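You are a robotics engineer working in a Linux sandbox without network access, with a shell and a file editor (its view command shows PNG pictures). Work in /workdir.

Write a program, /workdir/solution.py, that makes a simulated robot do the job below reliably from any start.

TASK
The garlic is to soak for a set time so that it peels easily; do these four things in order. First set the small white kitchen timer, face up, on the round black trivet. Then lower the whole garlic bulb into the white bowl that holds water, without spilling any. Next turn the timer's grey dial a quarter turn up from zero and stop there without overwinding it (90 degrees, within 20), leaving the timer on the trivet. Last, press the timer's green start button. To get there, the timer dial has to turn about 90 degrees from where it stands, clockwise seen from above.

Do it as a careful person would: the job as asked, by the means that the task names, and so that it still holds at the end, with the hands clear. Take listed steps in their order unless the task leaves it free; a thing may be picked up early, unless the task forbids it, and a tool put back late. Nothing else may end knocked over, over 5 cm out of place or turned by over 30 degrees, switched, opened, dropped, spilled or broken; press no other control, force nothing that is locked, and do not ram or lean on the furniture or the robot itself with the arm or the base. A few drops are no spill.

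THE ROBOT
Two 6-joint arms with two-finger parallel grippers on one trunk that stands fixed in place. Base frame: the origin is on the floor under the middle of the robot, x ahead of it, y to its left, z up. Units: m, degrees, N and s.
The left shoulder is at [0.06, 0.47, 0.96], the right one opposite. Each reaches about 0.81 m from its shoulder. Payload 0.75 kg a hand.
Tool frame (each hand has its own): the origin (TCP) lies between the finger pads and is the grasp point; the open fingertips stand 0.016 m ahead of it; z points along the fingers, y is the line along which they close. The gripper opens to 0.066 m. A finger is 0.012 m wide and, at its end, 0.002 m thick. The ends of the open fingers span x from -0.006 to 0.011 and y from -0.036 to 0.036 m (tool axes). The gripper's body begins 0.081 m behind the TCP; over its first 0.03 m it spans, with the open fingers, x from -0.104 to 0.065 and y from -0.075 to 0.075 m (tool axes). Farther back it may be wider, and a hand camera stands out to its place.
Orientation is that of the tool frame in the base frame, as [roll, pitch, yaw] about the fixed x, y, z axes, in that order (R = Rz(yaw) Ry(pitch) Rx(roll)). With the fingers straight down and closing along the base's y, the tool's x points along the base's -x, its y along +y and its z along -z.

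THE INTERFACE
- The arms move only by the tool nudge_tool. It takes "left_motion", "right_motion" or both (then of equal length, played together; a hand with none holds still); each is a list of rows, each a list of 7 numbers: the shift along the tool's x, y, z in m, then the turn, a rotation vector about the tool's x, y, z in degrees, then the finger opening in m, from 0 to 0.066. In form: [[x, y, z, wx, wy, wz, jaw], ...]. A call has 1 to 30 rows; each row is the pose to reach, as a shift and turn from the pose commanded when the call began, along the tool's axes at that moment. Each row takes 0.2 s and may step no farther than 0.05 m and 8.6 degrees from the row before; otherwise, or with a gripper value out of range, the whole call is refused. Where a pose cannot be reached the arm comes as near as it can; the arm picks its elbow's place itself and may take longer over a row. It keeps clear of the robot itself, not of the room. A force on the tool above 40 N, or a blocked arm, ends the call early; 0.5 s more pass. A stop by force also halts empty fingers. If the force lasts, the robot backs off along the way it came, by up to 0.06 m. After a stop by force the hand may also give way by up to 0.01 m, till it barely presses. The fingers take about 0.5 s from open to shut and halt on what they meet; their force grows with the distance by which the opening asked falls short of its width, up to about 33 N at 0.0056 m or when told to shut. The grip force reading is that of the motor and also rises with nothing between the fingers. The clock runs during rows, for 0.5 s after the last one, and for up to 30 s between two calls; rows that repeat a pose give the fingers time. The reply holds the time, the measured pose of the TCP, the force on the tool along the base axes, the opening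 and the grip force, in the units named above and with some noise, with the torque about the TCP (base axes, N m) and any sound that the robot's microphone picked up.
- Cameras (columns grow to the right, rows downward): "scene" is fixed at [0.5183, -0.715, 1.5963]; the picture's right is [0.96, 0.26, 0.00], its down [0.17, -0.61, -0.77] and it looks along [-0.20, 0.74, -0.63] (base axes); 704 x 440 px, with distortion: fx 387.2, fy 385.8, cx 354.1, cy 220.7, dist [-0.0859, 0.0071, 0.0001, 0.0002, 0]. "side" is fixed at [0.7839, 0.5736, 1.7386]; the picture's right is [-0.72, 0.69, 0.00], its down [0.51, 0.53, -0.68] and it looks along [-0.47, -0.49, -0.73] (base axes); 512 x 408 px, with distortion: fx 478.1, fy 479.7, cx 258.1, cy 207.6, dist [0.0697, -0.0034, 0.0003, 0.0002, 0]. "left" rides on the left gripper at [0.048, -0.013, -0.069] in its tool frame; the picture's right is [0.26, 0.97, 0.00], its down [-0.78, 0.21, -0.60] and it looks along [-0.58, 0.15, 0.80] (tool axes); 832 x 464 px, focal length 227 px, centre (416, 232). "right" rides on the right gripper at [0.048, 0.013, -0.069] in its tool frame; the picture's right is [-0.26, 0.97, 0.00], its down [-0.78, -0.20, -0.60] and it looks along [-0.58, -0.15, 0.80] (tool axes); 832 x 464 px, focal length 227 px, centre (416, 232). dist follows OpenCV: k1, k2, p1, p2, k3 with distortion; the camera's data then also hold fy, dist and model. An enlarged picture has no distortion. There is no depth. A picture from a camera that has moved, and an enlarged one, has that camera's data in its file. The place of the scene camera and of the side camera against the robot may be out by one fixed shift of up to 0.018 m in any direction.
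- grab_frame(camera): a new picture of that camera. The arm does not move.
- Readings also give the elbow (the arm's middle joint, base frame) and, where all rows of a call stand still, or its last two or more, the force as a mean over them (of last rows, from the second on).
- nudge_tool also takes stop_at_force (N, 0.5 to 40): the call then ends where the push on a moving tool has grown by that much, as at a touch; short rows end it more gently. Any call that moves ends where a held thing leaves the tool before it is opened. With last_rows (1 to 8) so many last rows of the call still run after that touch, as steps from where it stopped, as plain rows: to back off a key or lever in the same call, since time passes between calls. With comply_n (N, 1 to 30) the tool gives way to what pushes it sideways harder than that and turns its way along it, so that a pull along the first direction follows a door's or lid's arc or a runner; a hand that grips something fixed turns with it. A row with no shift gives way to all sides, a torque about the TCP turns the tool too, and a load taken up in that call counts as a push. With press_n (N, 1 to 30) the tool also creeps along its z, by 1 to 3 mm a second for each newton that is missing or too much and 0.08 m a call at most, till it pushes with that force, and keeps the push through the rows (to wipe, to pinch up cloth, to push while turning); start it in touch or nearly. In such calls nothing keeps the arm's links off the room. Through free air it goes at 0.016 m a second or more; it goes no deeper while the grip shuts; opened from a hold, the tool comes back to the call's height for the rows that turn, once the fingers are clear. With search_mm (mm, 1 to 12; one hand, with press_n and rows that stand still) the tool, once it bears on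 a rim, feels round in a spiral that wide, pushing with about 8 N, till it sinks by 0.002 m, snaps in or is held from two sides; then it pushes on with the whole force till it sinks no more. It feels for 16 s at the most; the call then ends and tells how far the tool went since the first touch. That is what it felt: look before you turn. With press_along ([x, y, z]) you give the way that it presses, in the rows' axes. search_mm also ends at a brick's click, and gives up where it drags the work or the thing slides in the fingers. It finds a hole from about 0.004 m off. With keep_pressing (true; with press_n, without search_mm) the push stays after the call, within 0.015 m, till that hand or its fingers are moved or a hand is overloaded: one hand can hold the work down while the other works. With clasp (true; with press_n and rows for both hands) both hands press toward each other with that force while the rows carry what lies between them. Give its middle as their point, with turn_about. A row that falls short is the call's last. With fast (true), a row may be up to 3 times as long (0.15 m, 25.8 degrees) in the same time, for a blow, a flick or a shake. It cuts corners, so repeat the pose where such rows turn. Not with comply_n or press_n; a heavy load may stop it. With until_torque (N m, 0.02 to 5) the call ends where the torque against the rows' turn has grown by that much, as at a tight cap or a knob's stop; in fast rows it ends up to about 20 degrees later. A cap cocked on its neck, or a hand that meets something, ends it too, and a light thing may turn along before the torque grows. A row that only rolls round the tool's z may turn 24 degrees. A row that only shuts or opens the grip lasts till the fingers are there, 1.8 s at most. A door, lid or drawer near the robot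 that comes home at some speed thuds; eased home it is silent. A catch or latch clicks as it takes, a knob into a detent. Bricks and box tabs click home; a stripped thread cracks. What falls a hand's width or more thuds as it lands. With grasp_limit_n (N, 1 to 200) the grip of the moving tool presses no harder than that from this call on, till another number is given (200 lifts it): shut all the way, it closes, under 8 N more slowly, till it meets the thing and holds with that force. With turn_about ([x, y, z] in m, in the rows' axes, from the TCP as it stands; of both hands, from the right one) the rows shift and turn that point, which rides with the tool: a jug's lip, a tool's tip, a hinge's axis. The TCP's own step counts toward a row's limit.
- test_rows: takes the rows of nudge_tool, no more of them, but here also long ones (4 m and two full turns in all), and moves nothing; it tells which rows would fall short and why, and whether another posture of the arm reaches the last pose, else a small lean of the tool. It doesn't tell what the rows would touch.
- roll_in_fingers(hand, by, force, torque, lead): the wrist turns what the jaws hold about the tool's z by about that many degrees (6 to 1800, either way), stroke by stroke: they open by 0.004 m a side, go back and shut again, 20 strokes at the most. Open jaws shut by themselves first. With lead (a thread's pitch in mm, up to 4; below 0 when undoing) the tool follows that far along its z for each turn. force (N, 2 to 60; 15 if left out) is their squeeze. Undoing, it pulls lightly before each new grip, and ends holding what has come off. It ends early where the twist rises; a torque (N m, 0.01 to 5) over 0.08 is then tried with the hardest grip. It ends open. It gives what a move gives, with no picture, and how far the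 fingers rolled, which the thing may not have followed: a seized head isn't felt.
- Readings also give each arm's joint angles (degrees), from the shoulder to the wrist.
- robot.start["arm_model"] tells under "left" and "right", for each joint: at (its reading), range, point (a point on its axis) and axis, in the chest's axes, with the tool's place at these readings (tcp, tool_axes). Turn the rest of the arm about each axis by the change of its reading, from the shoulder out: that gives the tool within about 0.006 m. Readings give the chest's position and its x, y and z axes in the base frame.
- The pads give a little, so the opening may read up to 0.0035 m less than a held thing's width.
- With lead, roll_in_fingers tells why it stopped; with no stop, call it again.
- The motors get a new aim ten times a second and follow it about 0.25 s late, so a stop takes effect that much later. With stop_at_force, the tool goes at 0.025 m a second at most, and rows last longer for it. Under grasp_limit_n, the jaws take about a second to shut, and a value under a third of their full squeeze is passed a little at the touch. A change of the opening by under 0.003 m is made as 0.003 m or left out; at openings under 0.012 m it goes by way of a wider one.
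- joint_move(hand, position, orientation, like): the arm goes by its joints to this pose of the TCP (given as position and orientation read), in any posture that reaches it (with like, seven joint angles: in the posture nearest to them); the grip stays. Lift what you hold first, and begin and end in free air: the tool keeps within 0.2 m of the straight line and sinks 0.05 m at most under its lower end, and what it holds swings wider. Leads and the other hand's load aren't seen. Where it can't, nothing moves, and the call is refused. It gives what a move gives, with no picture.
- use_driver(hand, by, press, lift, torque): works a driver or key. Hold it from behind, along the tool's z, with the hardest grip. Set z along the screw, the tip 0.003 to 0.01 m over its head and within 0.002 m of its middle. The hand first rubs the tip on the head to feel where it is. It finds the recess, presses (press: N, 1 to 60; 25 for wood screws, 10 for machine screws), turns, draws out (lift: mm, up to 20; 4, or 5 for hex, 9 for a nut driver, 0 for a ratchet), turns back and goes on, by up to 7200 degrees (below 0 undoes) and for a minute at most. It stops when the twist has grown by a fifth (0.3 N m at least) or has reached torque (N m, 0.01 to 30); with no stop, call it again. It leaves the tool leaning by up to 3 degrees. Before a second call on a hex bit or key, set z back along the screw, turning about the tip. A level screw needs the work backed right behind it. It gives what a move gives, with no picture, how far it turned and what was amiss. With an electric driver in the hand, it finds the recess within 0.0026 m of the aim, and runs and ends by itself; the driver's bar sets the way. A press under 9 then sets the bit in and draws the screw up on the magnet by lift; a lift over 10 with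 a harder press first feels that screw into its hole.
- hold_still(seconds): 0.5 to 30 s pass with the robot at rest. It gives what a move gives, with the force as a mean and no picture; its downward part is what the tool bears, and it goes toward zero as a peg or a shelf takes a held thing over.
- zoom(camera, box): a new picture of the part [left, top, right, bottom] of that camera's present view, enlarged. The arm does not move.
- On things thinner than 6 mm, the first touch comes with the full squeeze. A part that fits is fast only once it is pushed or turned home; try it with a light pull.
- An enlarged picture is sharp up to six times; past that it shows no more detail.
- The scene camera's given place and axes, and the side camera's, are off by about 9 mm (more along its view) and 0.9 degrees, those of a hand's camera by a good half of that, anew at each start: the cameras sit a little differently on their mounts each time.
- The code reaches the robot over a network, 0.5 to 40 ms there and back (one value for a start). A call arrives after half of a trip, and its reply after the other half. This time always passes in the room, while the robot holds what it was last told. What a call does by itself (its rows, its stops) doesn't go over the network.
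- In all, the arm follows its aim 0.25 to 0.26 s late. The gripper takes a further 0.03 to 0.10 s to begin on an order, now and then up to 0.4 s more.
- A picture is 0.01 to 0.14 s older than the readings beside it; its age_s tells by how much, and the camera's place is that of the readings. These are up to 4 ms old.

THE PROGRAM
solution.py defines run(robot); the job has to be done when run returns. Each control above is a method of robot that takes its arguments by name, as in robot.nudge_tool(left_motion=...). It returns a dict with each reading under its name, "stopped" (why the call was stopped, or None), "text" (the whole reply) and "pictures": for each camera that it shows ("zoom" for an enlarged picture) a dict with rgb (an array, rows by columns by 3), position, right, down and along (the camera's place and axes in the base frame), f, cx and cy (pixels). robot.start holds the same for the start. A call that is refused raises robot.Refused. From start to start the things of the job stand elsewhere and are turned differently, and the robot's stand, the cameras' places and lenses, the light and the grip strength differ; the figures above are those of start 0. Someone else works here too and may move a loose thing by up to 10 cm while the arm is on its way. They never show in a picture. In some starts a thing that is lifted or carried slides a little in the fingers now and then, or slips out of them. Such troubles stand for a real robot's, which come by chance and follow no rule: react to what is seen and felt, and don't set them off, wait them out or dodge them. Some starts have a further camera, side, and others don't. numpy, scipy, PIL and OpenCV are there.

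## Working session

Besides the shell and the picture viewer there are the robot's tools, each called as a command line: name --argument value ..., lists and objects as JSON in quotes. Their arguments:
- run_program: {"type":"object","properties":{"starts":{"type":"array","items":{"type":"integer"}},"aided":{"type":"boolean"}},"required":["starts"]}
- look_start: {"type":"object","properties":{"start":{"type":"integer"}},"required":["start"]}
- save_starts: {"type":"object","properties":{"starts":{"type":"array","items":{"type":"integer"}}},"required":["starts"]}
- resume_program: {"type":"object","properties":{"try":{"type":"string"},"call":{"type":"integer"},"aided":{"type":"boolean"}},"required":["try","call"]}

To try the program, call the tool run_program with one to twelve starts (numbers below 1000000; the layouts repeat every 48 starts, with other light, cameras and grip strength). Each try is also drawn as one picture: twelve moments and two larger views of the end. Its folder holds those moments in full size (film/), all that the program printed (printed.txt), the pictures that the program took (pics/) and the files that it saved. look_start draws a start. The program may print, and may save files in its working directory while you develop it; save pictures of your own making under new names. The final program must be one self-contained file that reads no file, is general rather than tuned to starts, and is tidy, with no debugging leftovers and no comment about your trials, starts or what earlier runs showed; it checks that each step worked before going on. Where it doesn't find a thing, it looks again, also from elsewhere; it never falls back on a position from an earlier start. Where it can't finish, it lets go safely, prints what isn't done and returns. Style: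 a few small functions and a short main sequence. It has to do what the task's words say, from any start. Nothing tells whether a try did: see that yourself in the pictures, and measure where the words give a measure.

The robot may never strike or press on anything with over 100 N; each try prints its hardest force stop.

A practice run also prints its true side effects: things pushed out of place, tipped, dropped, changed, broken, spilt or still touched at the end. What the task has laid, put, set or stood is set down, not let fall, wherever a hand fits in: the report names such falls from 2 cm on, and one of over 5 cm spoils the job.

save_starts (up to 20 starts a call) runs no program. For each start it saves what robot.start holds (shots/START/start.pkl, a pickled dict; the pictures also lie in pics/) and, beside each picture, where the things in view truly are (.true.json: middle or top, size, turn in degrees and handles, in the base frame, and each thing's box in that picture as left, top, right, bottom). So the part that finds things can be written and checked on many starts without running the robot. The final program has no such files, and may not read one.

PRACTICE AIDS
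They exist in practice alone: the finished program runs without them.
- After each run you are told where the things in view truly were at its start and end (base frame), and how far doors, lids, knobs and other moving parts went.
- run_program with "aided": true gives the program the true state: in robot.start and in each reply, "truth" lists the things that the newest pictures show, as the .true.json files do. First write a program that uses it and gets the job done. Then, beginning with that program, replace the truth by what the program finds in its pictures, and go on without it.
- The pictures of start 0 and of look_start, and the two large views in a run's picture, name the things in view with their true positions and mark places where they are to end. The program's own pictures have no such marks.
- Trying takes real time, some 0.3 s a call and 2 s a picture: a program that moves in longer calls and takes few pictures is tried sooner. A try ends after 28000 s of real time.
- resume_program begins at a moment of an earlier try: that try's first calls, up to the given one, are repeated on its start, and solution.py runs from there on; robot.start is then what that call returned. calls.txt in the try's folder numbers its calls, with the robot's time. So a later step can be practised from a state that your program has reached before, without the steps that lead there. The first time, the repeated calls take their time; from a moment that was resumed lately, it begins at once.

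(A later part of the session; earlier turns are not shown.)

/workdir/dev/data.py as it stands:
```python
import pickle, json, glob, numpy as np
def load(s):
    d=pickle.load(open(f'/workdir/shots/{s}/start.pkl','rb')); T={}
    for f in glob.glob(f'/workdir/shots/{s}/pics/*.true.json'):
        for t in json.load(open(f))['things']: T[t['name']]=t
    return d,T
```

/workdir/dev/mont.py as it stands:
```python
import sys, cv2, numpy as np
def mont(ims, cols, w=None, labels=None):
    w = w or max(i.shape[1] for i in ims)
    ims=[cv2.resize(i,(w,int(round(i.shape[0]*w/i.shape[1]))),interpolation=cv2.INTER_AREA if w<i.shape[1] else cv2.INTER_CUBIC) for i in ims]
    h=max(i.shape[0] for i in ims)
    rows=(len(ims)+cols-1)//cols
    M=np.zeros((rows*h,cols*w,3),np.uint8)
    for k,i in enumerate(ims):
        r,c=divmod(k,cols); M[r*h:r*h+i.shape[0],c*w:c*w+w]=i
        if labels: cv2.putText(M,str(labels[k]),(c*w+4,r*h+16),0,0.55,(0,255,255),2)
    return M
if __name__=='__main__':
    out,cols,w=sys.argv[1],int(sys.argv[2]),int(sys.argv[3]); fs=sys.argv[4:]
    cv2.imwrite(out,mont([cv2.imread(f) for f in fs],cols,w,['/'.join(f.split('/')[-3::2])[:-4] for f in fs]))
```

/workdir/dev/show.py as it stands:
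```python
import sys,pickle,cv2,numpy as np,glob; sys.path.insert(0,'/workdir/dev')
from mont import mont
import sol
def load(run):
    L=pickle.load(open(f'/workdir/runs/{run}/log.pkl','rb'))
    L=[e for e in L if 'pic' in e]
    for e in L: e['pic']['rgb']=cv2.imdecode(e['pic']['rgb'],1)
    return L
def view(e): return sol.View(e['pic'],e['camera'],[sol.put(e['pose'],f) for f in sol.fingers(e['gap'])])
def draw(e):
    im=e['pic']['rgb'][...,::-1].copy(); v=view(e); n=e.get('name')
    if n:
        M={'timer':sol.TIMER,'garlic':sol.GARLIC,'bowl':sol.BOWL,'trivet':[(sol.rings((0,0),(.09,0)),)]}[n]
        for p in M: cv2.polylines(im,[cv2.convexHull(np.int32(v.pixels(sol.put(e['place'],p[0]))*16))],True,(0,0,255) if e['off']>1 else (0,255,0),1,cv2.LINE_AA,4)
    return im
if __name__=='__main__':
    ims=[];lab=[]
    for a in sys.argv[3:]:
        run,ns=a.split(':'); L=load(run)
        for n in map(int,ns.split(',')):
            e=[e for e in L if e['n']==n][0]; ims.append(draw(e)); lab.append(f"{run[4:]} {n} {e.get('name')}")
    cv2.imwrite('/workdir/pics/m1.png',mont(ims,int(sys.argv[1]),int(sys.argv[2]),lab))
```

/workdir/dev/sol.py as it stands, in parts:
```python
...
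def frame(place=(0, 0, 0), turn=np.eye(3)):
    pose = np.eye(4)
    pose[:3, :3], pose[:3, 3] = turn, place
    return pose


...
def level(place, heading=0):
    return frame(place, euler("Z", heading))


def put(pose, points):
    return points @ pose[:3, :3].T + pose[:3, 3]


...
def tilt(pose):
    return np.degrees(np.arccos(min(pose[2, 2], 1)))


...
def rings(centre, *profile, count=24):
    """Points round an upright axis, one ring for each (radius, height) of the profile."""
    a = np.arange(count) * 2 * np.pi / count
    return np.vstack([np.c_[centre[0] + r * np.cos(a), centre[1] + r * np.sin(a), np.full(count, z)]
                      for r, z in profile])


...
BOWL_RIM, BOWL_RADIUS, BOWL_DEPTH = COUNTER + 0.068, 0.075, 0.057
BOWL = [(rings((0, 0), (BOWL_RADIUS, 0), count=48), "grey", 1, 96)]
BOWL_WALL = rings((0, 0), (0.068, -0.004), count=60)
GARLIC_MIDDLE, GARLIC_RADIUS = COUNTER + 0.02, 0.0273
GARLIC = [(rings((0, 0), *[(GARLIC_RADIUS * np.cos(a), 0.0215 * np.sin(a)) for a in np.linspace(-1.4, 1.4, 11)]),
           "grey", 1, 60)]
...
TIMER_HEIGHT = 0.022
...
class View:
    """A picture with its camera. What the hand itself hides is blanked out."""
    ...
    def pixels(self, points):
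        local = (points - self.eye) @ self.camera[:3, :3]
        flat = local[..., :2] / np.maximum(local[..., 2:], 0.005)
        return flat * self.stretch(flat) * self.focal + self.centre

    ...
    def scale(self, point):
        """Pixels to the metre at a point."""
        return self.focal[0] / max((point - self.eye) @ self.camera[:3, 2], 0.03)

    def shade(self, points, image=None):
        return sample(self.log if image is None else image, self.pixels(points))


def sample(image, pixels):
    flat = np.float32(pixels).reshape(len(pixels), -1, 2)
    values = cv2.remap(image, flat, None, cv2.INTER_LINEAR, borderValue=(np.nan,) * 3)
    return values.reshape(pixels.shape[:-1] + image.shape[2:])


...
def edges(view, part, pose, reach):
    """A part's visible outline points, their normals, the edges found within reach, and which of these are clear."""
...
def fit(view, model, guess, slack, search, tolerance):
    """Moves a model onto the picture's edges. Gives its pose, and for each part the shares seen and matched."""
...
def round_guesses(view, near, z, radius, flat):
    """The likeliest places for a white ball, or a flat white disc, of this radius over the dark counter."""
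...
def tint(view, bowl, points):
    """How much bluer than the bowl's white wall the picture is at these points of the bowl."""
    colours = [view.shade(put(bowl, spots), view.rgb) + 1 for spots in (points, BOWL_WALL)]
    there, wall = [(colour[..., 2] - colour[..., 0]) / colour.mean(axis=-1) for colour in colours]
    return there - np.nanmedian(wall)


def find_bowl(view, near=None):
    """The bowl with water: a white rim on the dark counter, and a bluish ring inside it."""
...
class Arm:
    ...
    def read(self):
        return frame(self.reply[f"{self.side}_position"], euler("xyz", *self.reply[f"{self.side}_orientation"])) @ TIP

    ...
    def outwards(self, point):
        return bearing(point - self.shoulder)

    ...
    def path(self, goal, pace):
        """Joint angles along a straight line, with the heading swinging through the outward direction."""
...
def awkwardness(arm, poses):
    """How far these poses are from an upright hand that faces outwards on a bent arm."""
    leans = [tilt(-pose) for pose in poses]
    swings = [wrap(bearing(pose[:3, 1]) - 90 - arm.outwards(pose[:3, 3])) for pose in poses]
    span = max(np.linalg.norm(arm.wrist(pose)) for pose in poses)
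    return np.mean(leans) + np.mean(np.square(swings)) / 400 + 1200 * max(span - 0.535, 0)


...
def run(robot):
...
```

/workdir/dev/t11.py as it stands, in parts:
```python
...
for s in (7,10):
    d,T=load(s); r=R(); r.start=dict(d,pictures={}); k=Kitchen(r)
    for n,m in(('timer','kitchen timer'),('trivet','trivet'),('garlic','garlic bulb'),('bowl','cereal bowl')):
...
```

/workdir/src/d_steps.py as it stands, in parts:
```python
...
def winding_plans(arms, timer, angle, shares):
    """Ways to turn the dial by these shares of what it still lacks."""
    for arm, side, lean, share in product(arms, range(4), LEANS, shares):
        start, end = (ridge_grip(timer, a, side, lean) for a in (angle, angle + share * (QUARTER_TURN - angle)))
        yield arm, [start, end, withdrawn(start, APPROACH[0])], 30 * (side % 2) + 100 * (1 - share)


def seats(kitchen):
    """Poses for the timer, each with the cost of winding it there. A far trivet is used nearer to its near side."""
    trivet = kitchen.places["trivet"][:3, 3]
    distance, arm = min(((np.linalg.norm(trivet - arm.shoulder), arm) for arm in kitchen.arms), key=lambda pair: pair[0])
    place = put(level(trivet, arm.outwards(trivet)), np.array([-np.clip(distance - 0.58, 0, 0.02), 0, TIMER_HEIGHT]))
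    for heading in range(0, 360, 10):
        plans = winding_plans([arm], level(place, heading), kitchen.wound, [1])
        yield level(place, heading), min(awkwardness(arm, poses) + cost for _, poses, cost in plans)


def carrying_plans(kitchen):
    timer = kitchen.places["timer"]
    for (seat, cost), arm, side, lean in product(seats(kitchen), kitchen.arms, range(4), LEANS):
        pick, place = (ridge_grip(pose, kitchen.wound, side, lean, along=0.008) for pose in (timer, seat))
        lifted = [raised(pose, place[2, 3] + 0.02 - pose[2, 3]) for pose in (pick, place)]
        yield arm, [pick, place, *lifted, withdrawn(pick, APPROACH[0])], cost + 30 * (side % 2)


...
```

```bash
cd /workdir && python3 - <<'E'
p='src/d_steps.py'; s=open(p).read()
a=s.index("def seats"); b=s.index("def carrying_plans")
s=s[:a]+'''def seats(kitchen):
    """Poses for the timer, each with the cost of winding it there. On a far trivet it sits a little off the middle."""
    trivet = kitchen.places["trivet"][:3, 3]
    for arm, heading in product(kitchen.arms, range(0, 360, 10)):
        inset = np.clip(np.linalg.norm(trivet - arm.shoulder) - 0.55, 0, 0.02)
        seat = level(put(level(trivet, arm.outwards(trivet)), np.array([-inset, 0, TIMER_HEIGHT])), heading)
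        plans = winding_plans([arm], seat, kitchen.wound, [1])
        yield seat, min(awkwardness(arm, poses) + cost for _, poses, cost in plans)


'''+s[b:]
open(p,'w').write(s)
E
python3 dev/build.py dev/sol.py && python3 dev/t7.py 1 2 3 5 6 7 10 14 15 16 17 27 30 31 33; python3 dev/build.py solution.py dev
```

```text
1 ENDl(-17,44)(-60,44)s535 G l(0,16)(0,18)s426 W l(30,12)(-60,12)s532 P l(15,16)s528 1.7
2 r(87,28)(38,28)s536 G l(0,16)(0,18)s482 W r(39,32)(-51,32)s530 P l(-15,20)s537 1.8
3 r(-40,44)(40,44)s534 G l(0,16)(0,18)s520 W r(40,56)(-50,56)s533 P l(0,32)s523 1.8
5 r(-43,56)(39,56)s534 G l(15,52)(0,30)s540 W r(40,60)(-50,60)s545 P r(30,52)s533 1.8
6 ENDr(-30,56)(38,56)s533 G l(0,24)(0,30)s563 W ENDr(38,52)(-30,52)s538 P r(0,36)s528 1.8
7 r(19,32)(37,32)s528 G l(0,16)(0,18)s506 W r(37,36)(-53,36)s530 P r(30,32)s538 1.8
10 r(-19,56)(36,56)s536 G l(0,20)(0,24)s527 W r(36,52)(-31,52)s535 P r(30,56)s532 1.8
14 r(13,36)(37,36)s535 G l(-15,16)(0,18)s533 W r(37,48)(-53,48)s537 P r(0,28)s530 1.8
15 l(25,60)(37,60)s530 G l(-30,8)(0,18)s460 W l(37,40)(-53,40)s534 P l(0,24)s530 1.8
16 r(-46,48)(24,48)s536 G l(0,16)(0,18)s513 W ENDl(39,28)(-51,28)s534 P l(-45,40)s535 1.8
17 r(-53,56)(-12,56)s537 G l(0,16)(0,18)s463 W l(97,-0)(7,-0)s541 P l(0,8)s546 1.8
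27 r(69,44)(39,44)s531 G l(0,16)(0,18)s438 W r(39,48)(-51,48)s536 P r(30,44)s529 1.7
30 r(104,48)(41,48)s537 G l(0,24)(0,18)s532 W r(41,52)(-49,52)s534 P r(30,48)s527 1.7
31 r(65,40)(35,40)s534 G l(-15,24)(0,18)s568 W r(36,52)(-54,52)s534 P r(30,40)s538 1.6
33 r(64,56)(-41,56)s532 G l(0,16)(0,18)s486 W ENDr(50,60)(-40,60)s549 P l(0,56)s532 1.7
```

run_program --starts '[5,10,24,1]' --aided true

```text
start 5: the program ran to its end; ended at 223 s after 175 calls; force stops 0; side effects: none; picture: runs/012_start5/film.png
truly, at the start (base frame, m): kitchen timer middle [0.643, -0.289, 0.931], turned -114.0 degrees; trivet middle [0.64, -0.13, 0.929], turned -90.0 degrees; garlic bulb middle [0.533, 0.014, 0.946], turned 58.0 degrees; cereal bowl middle [0.566, 0.231, 0.954], turned -178.0 degrees; timer dial middle [0.632, -0.269, 0.948], turned to 0.0 degrees (shut 0.0, open 300.0); timer start button middle [0.616, -0.3, 0.945], slid to -0.0 (shut 0.0, open 0.002)
truly, at the end (base frame, m): kitchen timer middle [0.63, -0.134, 0.949], turned -20.0 degrees; trivet middle [0.64, -0.13, 0.929], turned -90.0 degrees; garlic bulb middle [0.533, 0.014, 0.946], turned 58.0 degrees; cereal bowl middle [0.566, 0.231, 0.954], turned -178.0 degrees; timer dial middle [0.61, -0.147, 0.966], turned to 0.5 degrees (shut 0.0, open 300.0); timer start button middle [0.643, -0.16, 0.963], slid to -0.0 (shut 0.0, open 0.002)
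truly, parts that move: timer dial turns from 0 (shut) to 300 (open) degrees: 0 at the start, 0 to 0.5 on the way, 0.5 at the end; timer start button slides from 0 (shut) to 2 (open) mm: -0 at the start, -0 to -0 on the way, -0 at the end
Setback: the garlic is not where it was.
Setback: the garlic is not where it was.
Setback: the bowl can't be found.
Setback: the garlic is not where it was.
Setback: the garlic is not where it was.
Setback: the garlic is not where it was.
Setback: the garlic is not where it was.
Setback: the garlic is not where it was.
Not done: lower the garlic into the water; wind the dial a quarter turn; press the start button

start 10: the program ran to its end; ended at 50 s after 31 calls; force stops 0; side effects: timer dial is still touched; picture: runs/012_start10/film.png
truly, at the start (base frame, m): kitchen timer middle [0.598, -0.213, 0.931], turned -82.0 degrees; trivet middle [0.555, 0.0, 0.929], turned -174.0 degrees; garlic bulb middle [0.474, 0.148, 0.946], turned -113.0 degrees; cereal bowl middle [0.566, 0.332, 0.954], turned -100.0 degrees; timer dial middle [0.578, -0.202, 0.948], turned to 0.0 degrees (shut 0.0, open 300.0); timer start button middle [0.581, -0.237, 0.945], slid to -0.0 (shut 0.0, open 0.002)
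truly, at the end (base frame, m): kitchen timer middle [0.575, -0.143, 0.953], turned -57.0 degrees; trivet middle [0.555, 0.0, 0.929], turned -174.0 degrees; garlic bulb middle [0.474, 0.148, 0.946], turned -113.0 degrees; cereal bowl middle [0.566, 0.332, 0.954], turned -100.0 degrees; timer dial middle [0.552, -0.141, 0.969], turned to 0.0 degrees (shut 0.0, open 300.0); timer start button middle [0.57, -0.171, 0.967], slid to -0.0 (shut 0.0, open 0.002); steel pot lid middle [0.86, -0.035, 0.951], turned -70.0 degrees; spoon rest middle [0.805, 0.16, 0.932], turned 2.0 degrees
truly, parts that move: timer dial turns from 0 (shut) to 300 (open) degrees: 0 at the start, 0 to 0 on the way, 0 at the end; timer start button slides from 0 (shut) to 2 (open) mm: -0 at the start, -0 to -0 on the way, -0 at the end; kitchen scale tare button slides from 0 (shut) to 2 (open) mm: -0 at the start, -0 to -0 on the way, -0 at the end
Setback: row 1 steps farther than a row can; nothing moved.
Traceback (most recent call last):
Traceback (most recent call last):

start 24: the program ran to its end; ended at 140 s after 98 calls; force stops 0; side effects: none; picture: runs/012_start24/film.png
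truly, at the start (base frame, m): kitchen timer middle [0.386, -0.242, 0.931], turned -169.0 degrees; trivet middle [0.327, -0.047, 0.929], turned -70.0 degrees; garlic bulb middle [0.323, 0.122, 0.946], turned 161.0 degrees; cereal bowl middle [0.383, 0.273, 0.954], turned 36.0 degrees; timer dial middle [0.396, -0.222, 0.948], turned to 0.0 degrees (shut 0.0, open 300.0); timer start button middle [0.362, -0.226, 0.945], slid to -0.0 (shut 0.0, open 0.002); lid middle [0.555, 0.37, 1.187], turned -120.0 degrees; onion bowl middle [0.585, 0.245, 0.957], turned -90.0 degrees; sunflower oil bottle middle [0.555, 0.37, 1.056], turned -120.0 degrees; spoon rest middle [0.605, 0.11, 0.932], turned 2.0 degrees
truly, at the end (base frame, m): kitchen timer middle [0.333, -0.051, 0.949], turned -14.0 degrees; trivet middle [0.327, -0.047, 0.929], turned -70.0 degrees; garlic bulb middle [0.39, 0.271, 0.964], turned -176.0 degrees; cereal bowl middle [0.383, 0.273, 0.954], turned 36.0 degrees; timer dial middle [0.315, -0.066, 0.966], turned to 84.6 degrees (shut 0.0, open 300.0); timer start button middle [0.349, -0.076, 0.963], slid to -0.0 (shut 0.0, open 0.002); lid middle [0.555, 0.37, 1.187], turned -120.0 degrees; jar lid middle [0.555, 0.525, 1.02], turned -130.0 degrees; sunflower oil bottle middle [0.555, 0.37, 1.056], turned -120.0 degrees; garlic paste jar middle [0.555, 0.525, 0.971], turned -130.0 degrees; kitchen scale tare button middle [0.519, -0.645, 0.939], slid to -0.0 (shut 0.0, open 0.002); teaspoon middle [0.575, 0.45, 0.927], turned -10.0 degrees; kitchen scale middle [0.605, -0.59, 0.929], turned -90.0 degrees; onion bowl middle [0.585, 0.245, 0.957], turned -90.0 degrees
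truly, parts that move: timer dial turns from 0 (shut) to 300 (open) degrees: 0 at the start, 0 to 84.6 on the way, 84.6 at the end; timer start button slides from 0 (shut) to 2 (open) mm: -0 at the start, -0 to 2.5 on the way, -0 at the end; kitchen scale tare button slides from 0 (shut) to 2 (open) mm: -0 at the start, -0 to -0 on the way, -0 at the end

start 1: the program ran to its end; ended at 139 s after 96 calls; force stops 0; side effects: none; picture: runs/012_start1/film.png
truly, at the start (base frame, m): kitchen timer middle [0.372, -0.11, 0.931], turned -80.0 degrees; trivet middle [0.453, 0.135, 0.929], turned 3.0 degrees; garlic bulb middle [0.368, 0.326, 0.946], turned 125.0 degrees; cereal bowl middle [0.45, 0.474, 0.954], turned -85.0 degrees; timer dial middle [0.352, -0.099, 0.948], turned to 0.0 degrees (shut 0.0, open 300.0); timer start button middle [0.356, -0.134, 0.945], slid to -0.0 (shut 0.0, open 0.002); kitchen scale tare button middle [0.619, -0.495, 0.939], slid to -0.0 (shut 0.0, open 0.002)
truly, at the end (base frame, m): kitchen timer middle [0.439, 0.123, 0.949], turned -92.0 degrees; trivet middle [0.453, 0.134, 0.929], turned 3.0 degrees; garlic bulb middle [0.459, 0.471, 0.964], turned 151.0 degrees; cereal bowl middle [0.45, 0.474, 0.954], turned -85.0 degrees; timer dial middle [0.421, 0.138, 0.966], turned to 86.3 degrees (shut 0.0, open 300.0); timer start button middle [0.418, 0.103, 0.963], slid to -0.0 (shut 0.0, open 0.002); lid middle [0.655, 0.52, 1.187], turned -120.0 degrees; sunflower oil bottle middle [0.655, 0.52, 1.056], turned -120.0 degrees; kitchen scale tare button middle [0.619, -0.495, 0.939], slid to -0.0 (shut 0.0, open 0.002); jar lid middle [0.655, 0.675, 1.02], turned -130.0 degrees
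truly, parts that move: timer dial turns from 0 (shut) to 300 (open) degrees: 0 at the start, 0 to 86.3 on the way, 86.3 at the end; timer start button slides from 0 (shut) to 2 (open) mm: -0 at the start, -0 to 2.5 on the way, -0 at the end; kitchen scale tare button slides from 0 (shut) to 2 (open) mm: -0 at the start, -0 to -0 on the way, -0 at the end; left pan cupboard door turns from 0 (shut) to 108 (open) degrees: 0 at the start, 0 to 0 on the way, 0 at the end
```

```bash
cd /workdir && tail -n +18 runs/012_start10/trace.txt | cut -c1-170 | grep -v "^    [a-z_]*[(.]\|^ *\^" | head -50; echo; sed -n 22,62p runs/012_start5/trace.txt | cut -c1-150; tail -3 runs/012_start10/calls.txt | cut -c1-900
```

```text
 15 r move [ 542 -236 1060] sw0 ln28 err [-0.6  1.3  3.7] 0.6 F [19.  8.  6.] gap 66.0 s0.519 
 16 r look timer off 0.5 [ 596 -209  948] tilt 0.1 yaw -81 true-err [-1.7  3.6] 0.7 wr [0.2 1.8 0.1]
 17 r look timer off 0.3 [ 597 -209  947] tilt 0.1 yaw -81 true-err [-1.4  3.7] 0.6 wr [0.2 1.8 0.1]
    dial 0.7 {'now': 0.0}
 18 r move [ 559 -201 1003] sw-20 ln60 err [ 0.1  2.2 -0.2] 0.2 F [ 3. -1.  4.] gap 66.0 s0.425 
 19 r look timer off 10.0 [ 589 -202  945] tilt 0.3 yaw -81 true-err [-8.5 10.8] 1.0 wr [0.2 1.8 0.3]
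 20 r move [ 567 -191  974] sw-20 ln60 err [-1.   2.3 -0.7] 0.3 F [-11.  -8.   2.] gap 66.0 s0.426 
 21 r look timer off 1.0 [ 589 -202  944] tilt 0.1 yaw -81 true-err [-9.4 11.2] 0.8 wr [0.2 1.8 0.4]
 22 r grip 22 -> 22.0 0.1N
 23 r move [ 574 -190  960] sw-20 ln60 err [-1.1  3.1  0.6] 0.8 F [-12.  -6.   3.] gap 22.0 s0.428 
 24 r move [ 577 -190  955] sw-20 ln60 err [0.2 0.2 0.9] 0.3 F [-11.  -9.   1.] gap 22.0 s0.430 
 25 r grip 0 -> 5.9 29.3N
 26 r move [ 577 -190  991] sw-21 ln60 err [ 0.1 -2.2 -5.1] 0.7 F [ 1. -1. -9.] gap 5.9 s0.439 
   !! 27  ['right hand out of reach, approached as far as the arm can: r']
 27 r move [506  -8 991] sw43 ln60 err [  48.3 -122.6   -2.4] 56.0 F [-7. -7.  3.] gap 5.9 s0.432 
   !! 28  ['right hand out of reach, approached as far as the arm can: r']
   !! 29  ['right hand out of reach, approached as far as the arm can: r']
 29 r move [506  -8 980] sw43 ln60 err [  47.5 -121.1    5.5] 55.6 F [ -9. -11.   2.] gap 5.9 s0.432 
 29 r move [506  -8 970] sw43 ln60 err [  47.5 -121.1   15.5] 55.6 F [ -9. -11.   2.] gap 5.9 s0.432 2
Setback: row 1 steps farther than a row can; nothing moved.
 29 r move [ 554 -129  985] sw1 ln60 err [0. 0. 0.] 0.0 F [ -9. -11.   2.] gap 5.9 s0.432 0
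Traceback (most recent call last):
  File "solution.py", line 874, in complete
  File "solution.py", line 770, in set_timer
  File "solution.py", line 537, in lower
  File "solution.py", line 920, in move
    try: _move(s, goal, *a, **k)
         ~~~~~^^^^^^^^^^^^^^^^^^
  File "solution.py", line 495, in move
  File "solution.py", line 482, in send
  File "solution.py", line 910, in call
    r = f(**kw); s.n += 1; s.note(r); s.last = r
Refused: row 1 steps farther than a row can; nothing moved

During handling of the above exception, another exception occurred:

Traceback (most recent call last):
  File "solution.py", line 954, in run
    try: _run(Spy(robot))
         ~~~~^^^^^^^^^^^^

 19 r grip 0 -> 6.1 23.7N
 20 r move [ 637 -267  991] sw-43 ln60 err [ 0.2 -0.  -0.8] 0.3 F [ -0.  -2. -11.] gap 6.1 s0.510 
 21 r move [ 612 -139  991] sw39 ln60 err [ 1.3 -1.5 -1.7] 0.8 F [-23.  -6.  -3.] gap 6.1 s0.528 
 22 r move [ 612 -139  980] sw39 ln60 err [ 1.6 -1.4 -1.1] 0.7 F [0. 0. 3.] gap 6.1 s0.526 
 23 r move [ 612 -139  970] sw39 ln60 err [ 0.8 -1.6  2.9] 0.2 F [ 3. -1. 10.] gap 6.1 s0.524 2
 24 r move [ 613 -140  973] sw39 ln60 err [-0.2 -0.1  0.1] 0.1 F [-17.  -4.  -0.] gap 6.1 s0.524 0
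 25 r grip 24 -> 24.1 0.1N
 26 r move [ 601 -171 1027] sw40 ln60 err [-1.3  2.5  6.5] 0.6 F [21.  7. -2.] gap 24.1 s0.522 
 27 r grip 66 -> 65.7 0.0N
 28 r move [ 558 -176 1061] sw0 ln40 err [-1.   1.5 -4.4] 0.8 F [-18. -10.  -7.] gap 65.7 s0.513 
 29 r look trivet off 4.5 [ 642 -126  938] tilt 0.0 true-err [2.1 4.1] [0.5299999713897705]
 30 r move [ 557 -176 1059] sw0 ln40 err [-1.4 -0.3 -1.6] 0.5 F [20. 13.  7.] gap 65.7 s0.512 
 31 r look timer off 2.3 [ 629 -132  965] tilt 0.1 yaw -20 true-err [-1.2  2.2] 0.0 wr [ 0.1  1.  -3.4]
 32 r look timer off 0.1 [ 629 -132  965] tilt 0.1 yaw -20 true-err [-1.2  2.2] 0.0 wr [ 0.1  1.  -3.4]
    dial -1.1 {'now': 0.5}
 33 r move [ 300 -470 1180] sw0 ln-0 err [-0.2  5.2  2.6] 1.0 F [  2.   1. -10.] gap 65.7 s0.498 
 34 l move [ 511  263 1116] sw0 ln28 err [ 0.8 -0.2  0.2] 0.7 F [-15.   8.  -9.] gap 66.0 s0.529 
 35 l look bowl off 17.2 [560 231 990] tilt 0.2 true-err [-6.  -0.1] wr [3.4 5.5 1.5]
    holds False [0.05999999865889549]
 36 l move [ 499   56 1019] sw0 ln36 err [ 1.4  1.9 -1. ] 0.3 F [-13.  12.  -4.] gap 66.0 s0.514 
 37 l look garlic off 13.3 [527  14 944] tilt 0.0 true-err [-5.7  0. ] []
 38 l move [515  21 987] sw15 ln48 err [ 0.5  2.1 -1.6] 0.9 F [-1.  1.  4.] gap 66.0 s0.502 
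 39 l look garlic off 3.8 [525  11 944] tilt 0.0 true-err [-8. -3.] []
 40 l move [524  11 956] sw15 ln48 err [ 0.4 -1.3  1.8] 0.5 F [-14.  14.  -0.] gap 66.0 s0.507 
 41 l look garlic off inf [525  11 944] tilt 0.0 true-err [-8. -3.] []
Setback: the garlic is not where it was.
 42 l move [ 500   24 1021] sw16 ln48 err [-1.3  1.5 -1.2] 0.6 F [ 13. -15.  -1.] gap 66.0 s0.501 
 43 l move [ 499  260 1118] sw0 ln28 err [-2.7 -3.9  2.3] 0.8 F [-0. -1. -9.] gap 66.0 s0.501 
 44 l look bowl off inf [560 231 990] tilt 0.2 true-err [-6.  -0.1] wr [3.4 5.5 1.5]
 45 l move [ 300  470 1180] sw0 ln-0 err [ 1.4 -1.1 -0.7] 0.9 F [ 2. -1. -9.] gap 66.0 s0.489 
spot bowl [573 235 988] tilt 0.0 true-err [7.  3.8]
 47 l move [ 511  263 1116] sw0 ln28 err [1.3 1.3 0.9] 1.0 F [-15.   6.  -9.] gap 66.0 s0.507 
 48 l look bowl off inf [573 235 988] tilt 0.0 true-err [7.  3.8] wr [3.4 5.5 1.5]
spot bowl [560 260 988] tilt 0.0 true-err [-5.6 29.3]
 50 l move [ 506  283 1120] sw0 ln24 err [-1.4 -2.6  0.2] 0.8 F [-16.   4. -11.] gap 66.0 s0.518 
 51 l look bowl off 28.1 [560 234 989] tilt 0.6 true-err [-6.1  3.1] wr [4.1 6.  0.7]
 52 l move [ 498  263 1117] sw0 ln28 err [1.1 1.7 1.3] 0.8 F [18. -7.  8.] gap 66.0 s0.498 
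 53 l look bowl off inf [560 234 989] tilt 0.6 true-err [-6.1  3.1] wr [4.1 6.  0.7]
 54 l move [ 322  208 1220] sw0 ln8 err [ 0.5 -1.2 -2.2] 0.9 F [-12.  13. -19.] gap 66.0 s0.568 
spot bowl False
 56 l move [ 408  343 1220] sw0 ln8 err [-0.7 -1.4  1.6] 1.3 F [-3.  0. -1.] gap 66.0 s0.571 
27 47.9 s nudge_tool
28 48.7 s nudge_tool
29 49.6 s nudge_tool
```

```bash
cd /workdir && python3 dev/show.py 3 560 012_start5:35,44,48,53,39,41; cat > dev/t12.py <<'E'
import sys; sys.path.insert(0,'dev')
from show import *; from sol import *
sol.DBG=[]; np.set_printoptions(precision=3,suppress=True,linewidth=200)
L=load('012_start5')
for e in L:
    if e['n'] in(35,44,48,53):
        v=view(e); near=e['places']['bowl']; water, outside = rings((0, 0), (0.044, -0.028), count=60), rings((0, 0), (0.095, 0), count=60)
        for g in [near]+round_guesses(v,near,BOWL_RIM,BOWL_RADIUS,True)[:1]:
            P,s,m=fit(v,BOWL,g,[0.01, 0.01, 0.004] + [0.03] * 3, 0.015, 0.003)
            print(e['n'],P[:3,3],round(tilt(P),1),s,m,np.nanmedian(v.shade(put(P,BOWL_WALL))-v.shade(put(P,outside))),np.nanpercentile(tint(v,P,water),[30,50,70,90]))
    if e['n'] in(39,41):
        v=view(e); near=e['places']['garlic']
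        for g in [near]+round_guesses(v,near,GARLIC_MIDDLE,GARLIC_RADIUS,False)[:2]:
            P,s,m=fit(v,GARLIC,g,[0.01, 0.01, 0.002] + [0.001] * 3, 0.012, 0.004); print(e['n'],g[:3,3],P[:3,3],s,m)
E
python3 dev/t12.py
```

```text
35 [0.568 0.219 0.997] 7.0 [1.] [0.958] 56.2465 [0.047 0.052 0.061 0.065]
35 [0.577 0.207 0.992] 1.8 [1.] [0.479] 56.125404 [0.05  0.053 0.06  0.065]
39 [0.527 0.014 0.944] [0.525 0.011 0.944] [1.] [0.917]
39 [0.532 0.004 0.94 ] [0.525 0.011 0.944] [1.] [0.917]
39 [0.562 0.094 0.94 ] [0.57  0.098 0.937] [1.] [0.633]
41 [0.525 0.011 0.944] [0.525 0.01  0.944] [1.] [0.883]
41 [0.495 0.026 0.94 ] [0.495 0.024 0.942] [1.] [0.5]
44 [0.558 0.232 0.991] 1.2 [1.] [0.76] 55.103134 [0.049 0.054 0.056 0.062]
44 [0.558 0.232 0.991] 1.2 [1.] [0.76] 54.800827 [0.048 0.052 0.055 0.061]
48 [0.56  0.231 0.991] 0.7 [0.969] [0.828] 55.5858 [0.049 0.053 0.059 0.067]
48 [0.56  0.231 0.991] 0.7 [0.979] [0.819] 55.421867 [0.049 0.053 0.059 0.066]
53 [0.558 0.234 0.99 ] 0.9 [1.] [0.792] 54.89096 [0.044 0.05  0.053 0.061]
53 [0.558 0.234 0.99 ] 0.8 [1.] [0.771] 54.720398 [0.045 0.051 0.055 0.06 ]
```

View /workdir/pics/m1.png

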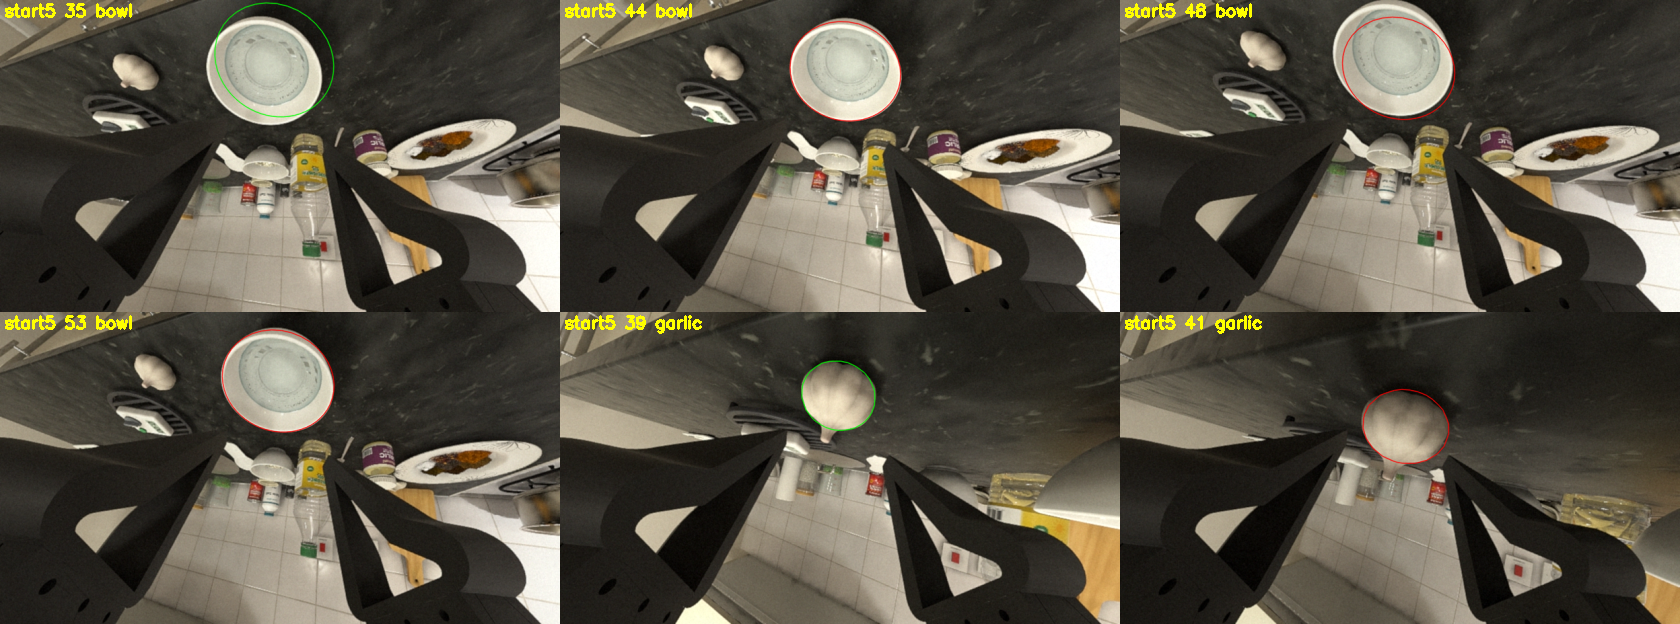

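```bash
cd /workdir && cat > dev/t13.py <<'E'
import sys; sys.path.insert(0,'dev')
from show import *; from sol import *
from data import load as dload
sol.DBG=[]; np.set_printoptions(precision=3,suppress=True,linewidth=200)
V=[]
for run in('012_start5','012_start24','012_start1'):
    for e in load(run):
        t=e['truth'].get('cereal bowl')
        if not t: continue
        v=view(e); c=np.r_[t['centre'][:2],BOWL_RIM]; d=v.eye-c; ob=np.degrees(np.arccos(d[2]/np.linalg.norm(d)))
        px=v.pixels(put(frame(c),BOWL[0][0]))
        if np.isfinite(sample(v.grey,px)).mean()>.95 and np.linalg.norm(d)<.35: V.append((run[4:],e['n'],round(ob),v,c,e))
V.sort(key=lambda x:x[2]); print([x[:3] for x in V])
ims=[]
for x in V[-8:]:
    px=x[3].pixels(x[4]); s=x[3].scale(x[4]); ims.append(cv2.resize(cv2.getRectSubPix(x[5]['pic']['rgb'],(int(s*.26),)*2,tuple(map(float,px))),(300,300),interpolation=cv2.INTER_CUBIC)[...,::-1])
cv2.imwrite('pics/m1.png',mont(ims,4,300,[str(x[:3]) for x in V[-8:]]))
pickle.dump([(x[0],x[1],x[2],x[4],x[5]) for x in V],open('dev/bowlviews.pkl','wb'))
E
python3 dev/t13.py
```

```text
[('start24', 59, 27), ('start1', 37, 27), ('start1', 58, 27), ('start5', 129, 38), ('start5', 35, 39), ('start5', 48, 39), ('start5', 51, 39), ('start5', 59, 39), ('start5', 72, 39), ('start5', 75, 39), ('start5', 100, 39), ('start5', 103, 39), ('start5', 116, 39), ('start5', 142, 39), ('start5', 145, 39), ('start5', 158, 39), ('start5', 171, 39), ('start5', 174, 39), ('start5', 83, 40), ('start5', 44, 41), ('start5', 53, 41), ('start5', 77, 41), ('start5', 91, 41), ('start5', 112, 41), ('start5', 125, 41), ('start5', 138, 41), ('start5', 154, 41), ('start5', 167, 41), ('start5', 68, 42)]
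```

View /workdir/pics/m1.png

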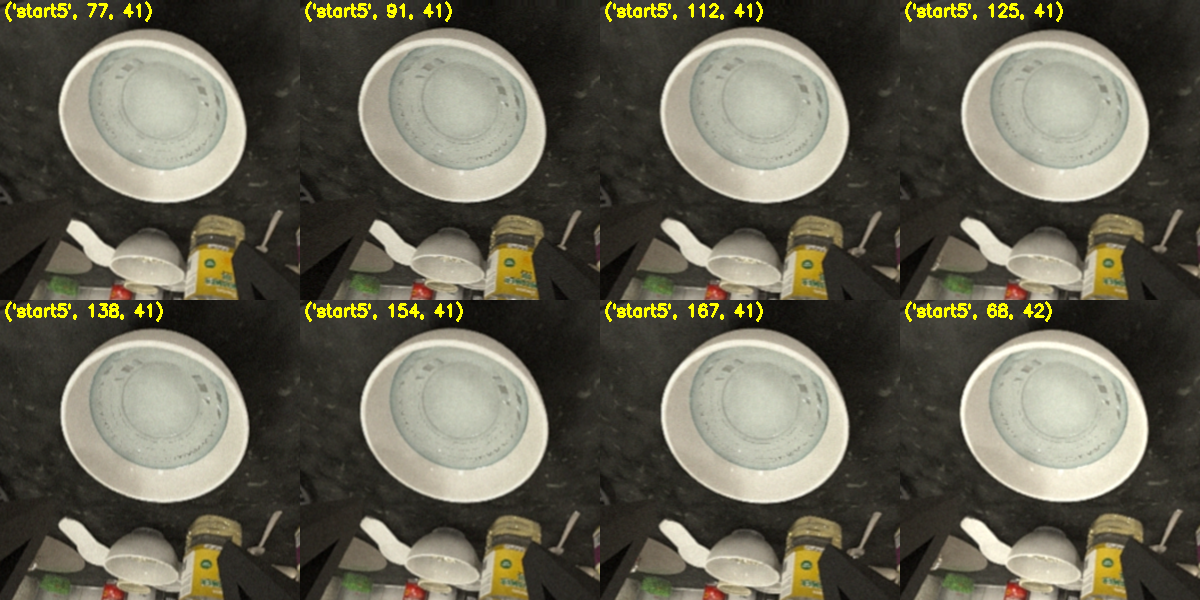

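```bash
cd /workdir && cat > dev/t14.py <<'E'
import sys; sys.path.insert(0,'dev')
from show import *; from sol import *
from data import load as dload
sol.DBG=[]; np.set_printoptions(precision=3,suppress=True,linewidth=200)
V=[(n,ob,view(e),c) for r,n,ob,c,e in pickle.load(open('dev/bowlviews.pkl','rb'))]
V=V[:3]+V[5:29:6]
F=[]
for s in range(0,36,2):
    d,T=dload(s)
    for cam in('scene','side'):
        v=View(d['pictures'][cam]); P=find_bowl(v)
        if P is not None:
            dd=v.eye-P[:3,3]; F.append((s,round(np.degrees(np.arccos(dd[2]/np.linalg.norm(dd)))),v,P[:3,3]))
print([f[:2] for f in F])
def rms(M,v,c):
    P,s,m=fit(v,M,frame(c),[0.01, 0.01, 0.004] + [0.03] * 3, 0.015, 0.003)
    p,n,f,cl=edges(v,M[0],P,3); e=((v.pixels(put(P,p))-f)*n).sum(1)[cl]/v.scale(c)*1000
    return np.sqrt(np.mean(np.minimum(e**2,4))),m[0],tilt(P)
for a in(0,.1,.2,.3,.4):
    for b in(2,4,6,8,11):
        M=[(rings((0,0),*[(.075-a*d-b*d*d,-d) for d in(0,.01,.02,.03,.04,.05)],count=48),'grey',1,96)]
        h=np.array([rms(M,v,c) for _,_,v,c in V]); f=np.array([rms(M,v,c) for _,_,v,c in F])
        print(a,b,'hand27',h[:3,0].mean().round(2),'hand40',h[3:].mean(0),'fixed',f.mean(0))
E
python3 dev/t14.py
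```

```text
[(0, 62), (0, 26), (2, 16), (4, 64), (4, 44), (6, 31), (6, 55), (8, 33), (8, 48), (12, 62), (12, 28), (14, 33), (14, 54), (16, 39), (16, 57), (18, 52), (20, 45), (20, 21), (22, 33), (22, 56), (24, 30), (24, 61), (26, 29), (26, 44), (28, 31), (28, 46), (30, 20), (30, 60), (32, 33), (32, 58), (34, 51)]
0 2 hand27 0.84 hand40 [0.906 0.662 6.742] fixed [1.247 0.716 5.285]
0 4 hand27 0.48 hand40 [1.132 0.645 3.968] fixed [1.159 0.825 5.017]
0 6 hand27 0.3 hand40 [0.772 0.905 3.811] fixed [0.822 0.949 3.264]
0 8 hand27 0.26 hand40 [0.292 1.    3.135] fixed [0.601 0.953 1.618]
0 11 hand27 0.16 hand40 [0.337 0.995 2.053] fixed [0.755 0.912 2.034]
0.1 2 hand27 0.13 hand40 [0.706 0.741 2.393] fixed [1.159 0.793 4.11 ]
0.1 4 hand27 0.09 hand40 [0.721 0.902 2.615] fixed [0.883 0.931 2.65 ]
0.1 6 hand27 0.09 hand40 [0.169 1.    2.092] fixed [0.601 0.958 1.164]
0.1 8 hand27 0.09 hand40 [0.326 1.    1.405] fixed [0.607 0.945 1.491]
0.1 11 hand27 0.09 hand40 [0.53 1.   0.78] fixed [0.866 0.893 2.904]
0.2 2 hand27 0.09 hand40 [0.659 0.911 1.595] fixed [0.914 0.897 2.122]
0.2 4 hand27 0.09 hand40 [0.424 1.    1.167] fixed [0.669 0.948 1.02 ]
0.2 6 hand27 0.09 hand40 [0.654 0.95  0.75 ] fixed [0.68 0.94 1.58]
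0.2 8 hand27 0.09 hand40 [0.752 0.916 0.495] fixed [0.827 0.901 2.673]
0.2 11 hand27 0.09 hand40 [0.84  0.876 0.425] fixed [0.926 0.85  2.688]
0.3 2 hand27 0.09 hand40 [0.835 0.868 0.681] fixed [0.776 0.933 1.051]
0.3 4 hand27 0.09 hand40 [0.914 0.848 0.396] fixed [0.765 0.907 1.505]
0.3 6 hand27 0.09 hand40 [0.948 0.842 0.388] fixed [0.844 0.911 2.709]
0.3 8 hand27 0.09 hand40 [0.963 0.832 0.464] fixed [0.901 0.855 2.716]
0.3 11 hand27 0.09 hand40 [0.97  0.826 0.525] fixed [0.889 0.825 1.506]
0.4 2 hand27 0.09 hand40 [0.969 0.826 0.525] fixed [0.749 0.893 1.386]
0.4 4 hand27 0.09 hand40 [0.969 0.826 0.525] fixed [0.85  0.911 2.45 ]
0.4 6 hand27 0.09 hand40 [0.97  0.826 0.525] fixed [0.869 0.847 2.313]
0.4 8 hand27 0.09 hand40 [0.97  0.826 0.525] fixed [0.841 0.839 1.229]
0.4 11 hand27 0.09 hand40 [0.97  0.826 0.525] fixed [0.828 0.859 1.026]
```

```bash
cd /workdir && sed -i 's/^for a in(0,.1,.2,.3,.4):/for a in(.06,.09,.12,.15):/; s/for b in(2,4,6,8,11):/for b in(5,5.7,6.4,7.1):/' dev/t14.py && python3 dev/t14.py | tail -16; cat > solution.py <<'E'
import numpy as np
def run(robot):
    def go(rows, **k):
        r = robot.nudge_tool(right_motion=rows, **k)
        print(r["right_position"], r["right_orientation"], r["stopped"], [l for l in r["text"].split("\n") if not l.startswith(("left", "right_", "chest", "time", "truth"))][:3])
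        return r
    r = go([[0,0,0,0,0,0,.066]])
    print([k for k in r if not k.startswith(("left","right"))])
    go([[-0.02*i,0,0,0,0,0,.066] for i in range(1,21)])
    go([[0,0,0,0,0,0,.066]]*2)
    go([[0.02*i,0,0,0,0,0,.066] for i in range(1,4)])
    go([[0.02*i,0,0,0,0,0,.066] for i in range(1,11)])
E
```

```text
0.06 5 hand27 0.16 hand40 [0.665 0.95  3.117] fixed [0.819 0.946 2.749]
0.06 5.7 hand27 0.14 hand40 [0.406 1.    2.987] fixed [0.702 0.957 2.183]
0.06 6.4 hand27 0.12 hand40 [0.251 1.    2.679] fixed [0.621 0.958 1.6  ]
0.06 7.1 hand27 0.1 hand40 [0.19  1.    2.368] fixed [0.579 0.956 1.133]
0.09 5 hand27 0.09 hand40 [0.395 1.    2.659] fixed [0.732 0.955 2.093]
0.09 5.7 hand27 0.09 hand40 [0.22  1.    2.416] fixed [0.637 0.96  1.547]
0.09 6.4 hand27 0.09 hand40 [0.17  1.    2.116] fixed [0.584 0.957 1.082]
0.09 7.1 hand27 0.09 hand40 [0.213 1.    1.847] fixed [0.564 0.953 0.888]
0.12 5 hand27 0.09 hand40 [0.213 1.    2.144] fixed [0.659 0.958 1.506]
0.12 5.7 hand27 0.09 hand40 [0.188 1.    1.865] fixed [0.601 0.957 1.051]
0.12 6.4 hand27 0.09 hand40 [0.254 1.    1.555] fixed [0.578 0.955 0.861]
0.12 7.1 hand27 0.09 hand40 [0.322 1.    1.405] fixed [0.577 0.953 1.101]
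0.15 5 hand27 0.09 hand40 [0.249 1.    1.65 ] fixed [0.627 0.957 1.045]
0.15 5.7 hand27 0.09 hand40 [0.329 1.    1.359] fixed [0.599 0.955 0.85 ]
0.15 6.4 hand27 0.09 hand40 [0.408 1.    1.189] fixed [0.591 0.955 1.074]
0.15 7.1 hand27 0.09 hand40 [0.485 1.    1.022] fixed [0.629 0.947 1.619]
```

run_program --starts '[0]' --aided true

```text
start 0: the program ran to its end; ended at 8 s after 5 calls; force stops 1, the hardest at 40 N; side effects: none; picture: runs/013_start0/film.png
truly, at the start (base frame, m): kitchen timer middle [0.45, -0.337, 0.931], turned -65.0 degrees; trivet middle [0.508, -0.102, 0.929], turned 77.0 degrees; garlic bulb middle [0.507, 0.116, 0.946], turned 103.0 degrees; cereal bowl middle [0.519, 0.36, 0.954], turned -153.0 degrees; timer dial middle [0.428, -0.332, 0.948], turned to 0.0 degrees (shut 0.0, open 300.0); timer start button middle [0.441, -0.364, 0.945], slid to -0.0 (shut 0.0, open 0.002); lid middle [0.705, 0.37, 1.187], turned -120.0 degrees; jar lid middle [0.705, 0.525, 1.02], turned -130.0 degrees; sunflower oil bottle middle [0.705, 0.37, 1.056], turned -120.0 degrees
truly, at the end (base frame, m): kitchen timer middle [0.45, -0.337, 0.931], turned -65.0 degrees; trivet middle [0.508, -0.102, 0.929], turned 77.0 degrees; garlic bulb middle [0.507, 0.116, 0.946], turned 103.0 degrees; cereal bowl middle [0.519, 0.36, 0.954], turned -153.0 degrees; timer dial middle [0.428, -0.332, 0.948], turned to 0.0 degrees (shut 0.0, open 300.0); timer start button middle [0.441, -0.364, 0.945], slid to -0.0 (shut 0.0, open 0.002); lid middle [0.705, 0.37, 1.187], turned -120.0 degrees; jar lid middle [0.705, 0.525, 1.02], turned -130.0 degrees; sunflower oil bottle middle [0.705, 0.37, 1.056], turned -120.0 degrees
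truly, parts that move: timer dial turns from 0 (shut) to 300 (open) degrees: 0 at the start, 0 to 0 on the way, 0 at the end; timer start button slides from 0 (shut) to 2 (open) mm: -0 at the start, -0 to -0 on the way, -0 at the end
[0.2928, -0.1997, 1.181] [-179.6, -0.3, -180.0] None ["right joints allow a turn about the tool's z of: [120.0, -220.0]"]
['stopped', 'text', 'time', 'chest position', 'chest axes', 'truth', 'pictures']
[0.3949, -0.197, 1.1794] [179.1, 1.2, 180.0] stopped in row 7 (right hand): the force on the tool passed its limit at 40 N (the readings are from after the stop); the commanded pose is now the measured one ['right hand out of reach, approached as far as the arm can: row 6 (row 6: joint 5 at its end (1 is at the shoulder); short by 0.021 m and 0.0 degrees)', "right joints allow a turn about the tool's z of: [130.0, -210.0]", 'stops so far: 1, the hardest at 40 N']
[0.3948, -0.197, 1.1794] [179.1, 1.2, 180.0] None ["right joints allow a turn about the tool's z of: [130.0, -210.0]", 'stops so far: 1, the hardest at 40 N']
[0.3354, -0.1953, 1.1739] [180.0, 0.1, -179.9] None ["right joints allow a turn about the tool's z of: [130.0, -220.0]", 'stops so far: 1, the hardest at 40 N']
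[0.1322, -0.1951, 1.1719] [-179.9, 1.2, -179.9] None ["right joints allow a turn about the tool's z of: [100.0, -250.0]", 'stops so far: 1, the hardest at 40 N']
```

```bash
cd /workdir && cat > solution.py <<'E'
import numpy as np
def run(robot):
    def go(rows, **k):
        r = robot.nudge_tool(right_motion=rows, **k)
        print(r["right_position"], r["right_orientation"], r["stopped"], [l for l in r["text"].split("\n") if "reach" in l or "command" in l])
        return r
    go([[0,0,0,0,0,8*i,.066] for i in range(1,21)])
    go([[0,0,0,0,0,-8*i,.066] for i in range(1,3)])
    go([[0,0,0,0,0,-8*i,.066] for i in range(1,6)])
E
```

```text
(no output)
```

run_program --starts '[0]' --aided true

```text
start 0: the program ran to its end; ended at 6 s after 3 calls; force stops 0; side effects: none; picture: runs/014_start0/film.png
truly, at the start (base frame, m): kitchen timer middle [0.45, -0.337, 0.931], turned -65.0 degrees; trivet middle [0.508, -0.102, 0.929], turned 77.0 degrees; garlic bulb middle [0.507, 0.116, 0.946], turned 103.0 degrees; cereal bowl middle [0.519, 0.36, 0.954], turned -153.0 degrees; timer dial middle [0.428, -0.332, 0.948], turned to 0.0 degrees (shut 0.0, open 300.0); timer start button middle [0.441, -0.364, 0.945], slid to -0.0 (shut 0.0, open 0.002); lid middle [0.705, 0.37, 1.187], turned -120.0 degrees; jar lid middle [0.705, 0.525, 1.02], turned -130.0 degrees; sunflower oil bottle middle [0.705, 0.37, 1.056], turned -120.0 degrees
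truly, at the end (base frame, m): kitchen timer middle [0.45, -0.337, 0.931], turned -65.0 degrees; trivet middle [0.508, -0.102, 0.929], turned 77.0 degrees; garlic bulb middle [0.507, 0.116, 0.946], turned 103.0 degrees; cereal bowl middle [0.519, 0.36, 0.954], turned -153.0 degrees; timer dial middle [0.428, -0.332, 0.948], turned to 0.0 degrees (shut 0.0, open 300.0); timer start button middle [0.441, -0.364, 0.945], slid to -0.0 (shut 0.0, open 0.002); lid middle [0.705, 0.37, 1.187], turned -120.0 degrees; jar lid middle [0.705, 0.525, 1.02], turned -130.0 degrees; sunflower oil bottle middle [0.705, 0.37, 1.056], turned -120.0 degrees
truly, parts that move: timer dial turns from 0 (shut) to 300 (open) degrees: 0 at the start, 0 to 0 on the way, 0 at the end; timer start button slides from 0 (shut) to 2 (open) mm: -0 at the start, -0 to -0 on the way, -0 at the end
[0.2937, -0.2001, 1.1808] [-180.0, 0.4, 54.0] None ['right hand out of reach, approached as far as the arm can: row 17 (row 17: joint 6 at its end (1 is at the shoulder); short by 0.002 m and 10.0 degrees)']
[0.2941, -0.2005, 1.1802] [-179.9, 0.5, 69.2] None []
[0.2943, -0.2006, 1.1801] [-179.6, 0.3, 109.5] None []
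```

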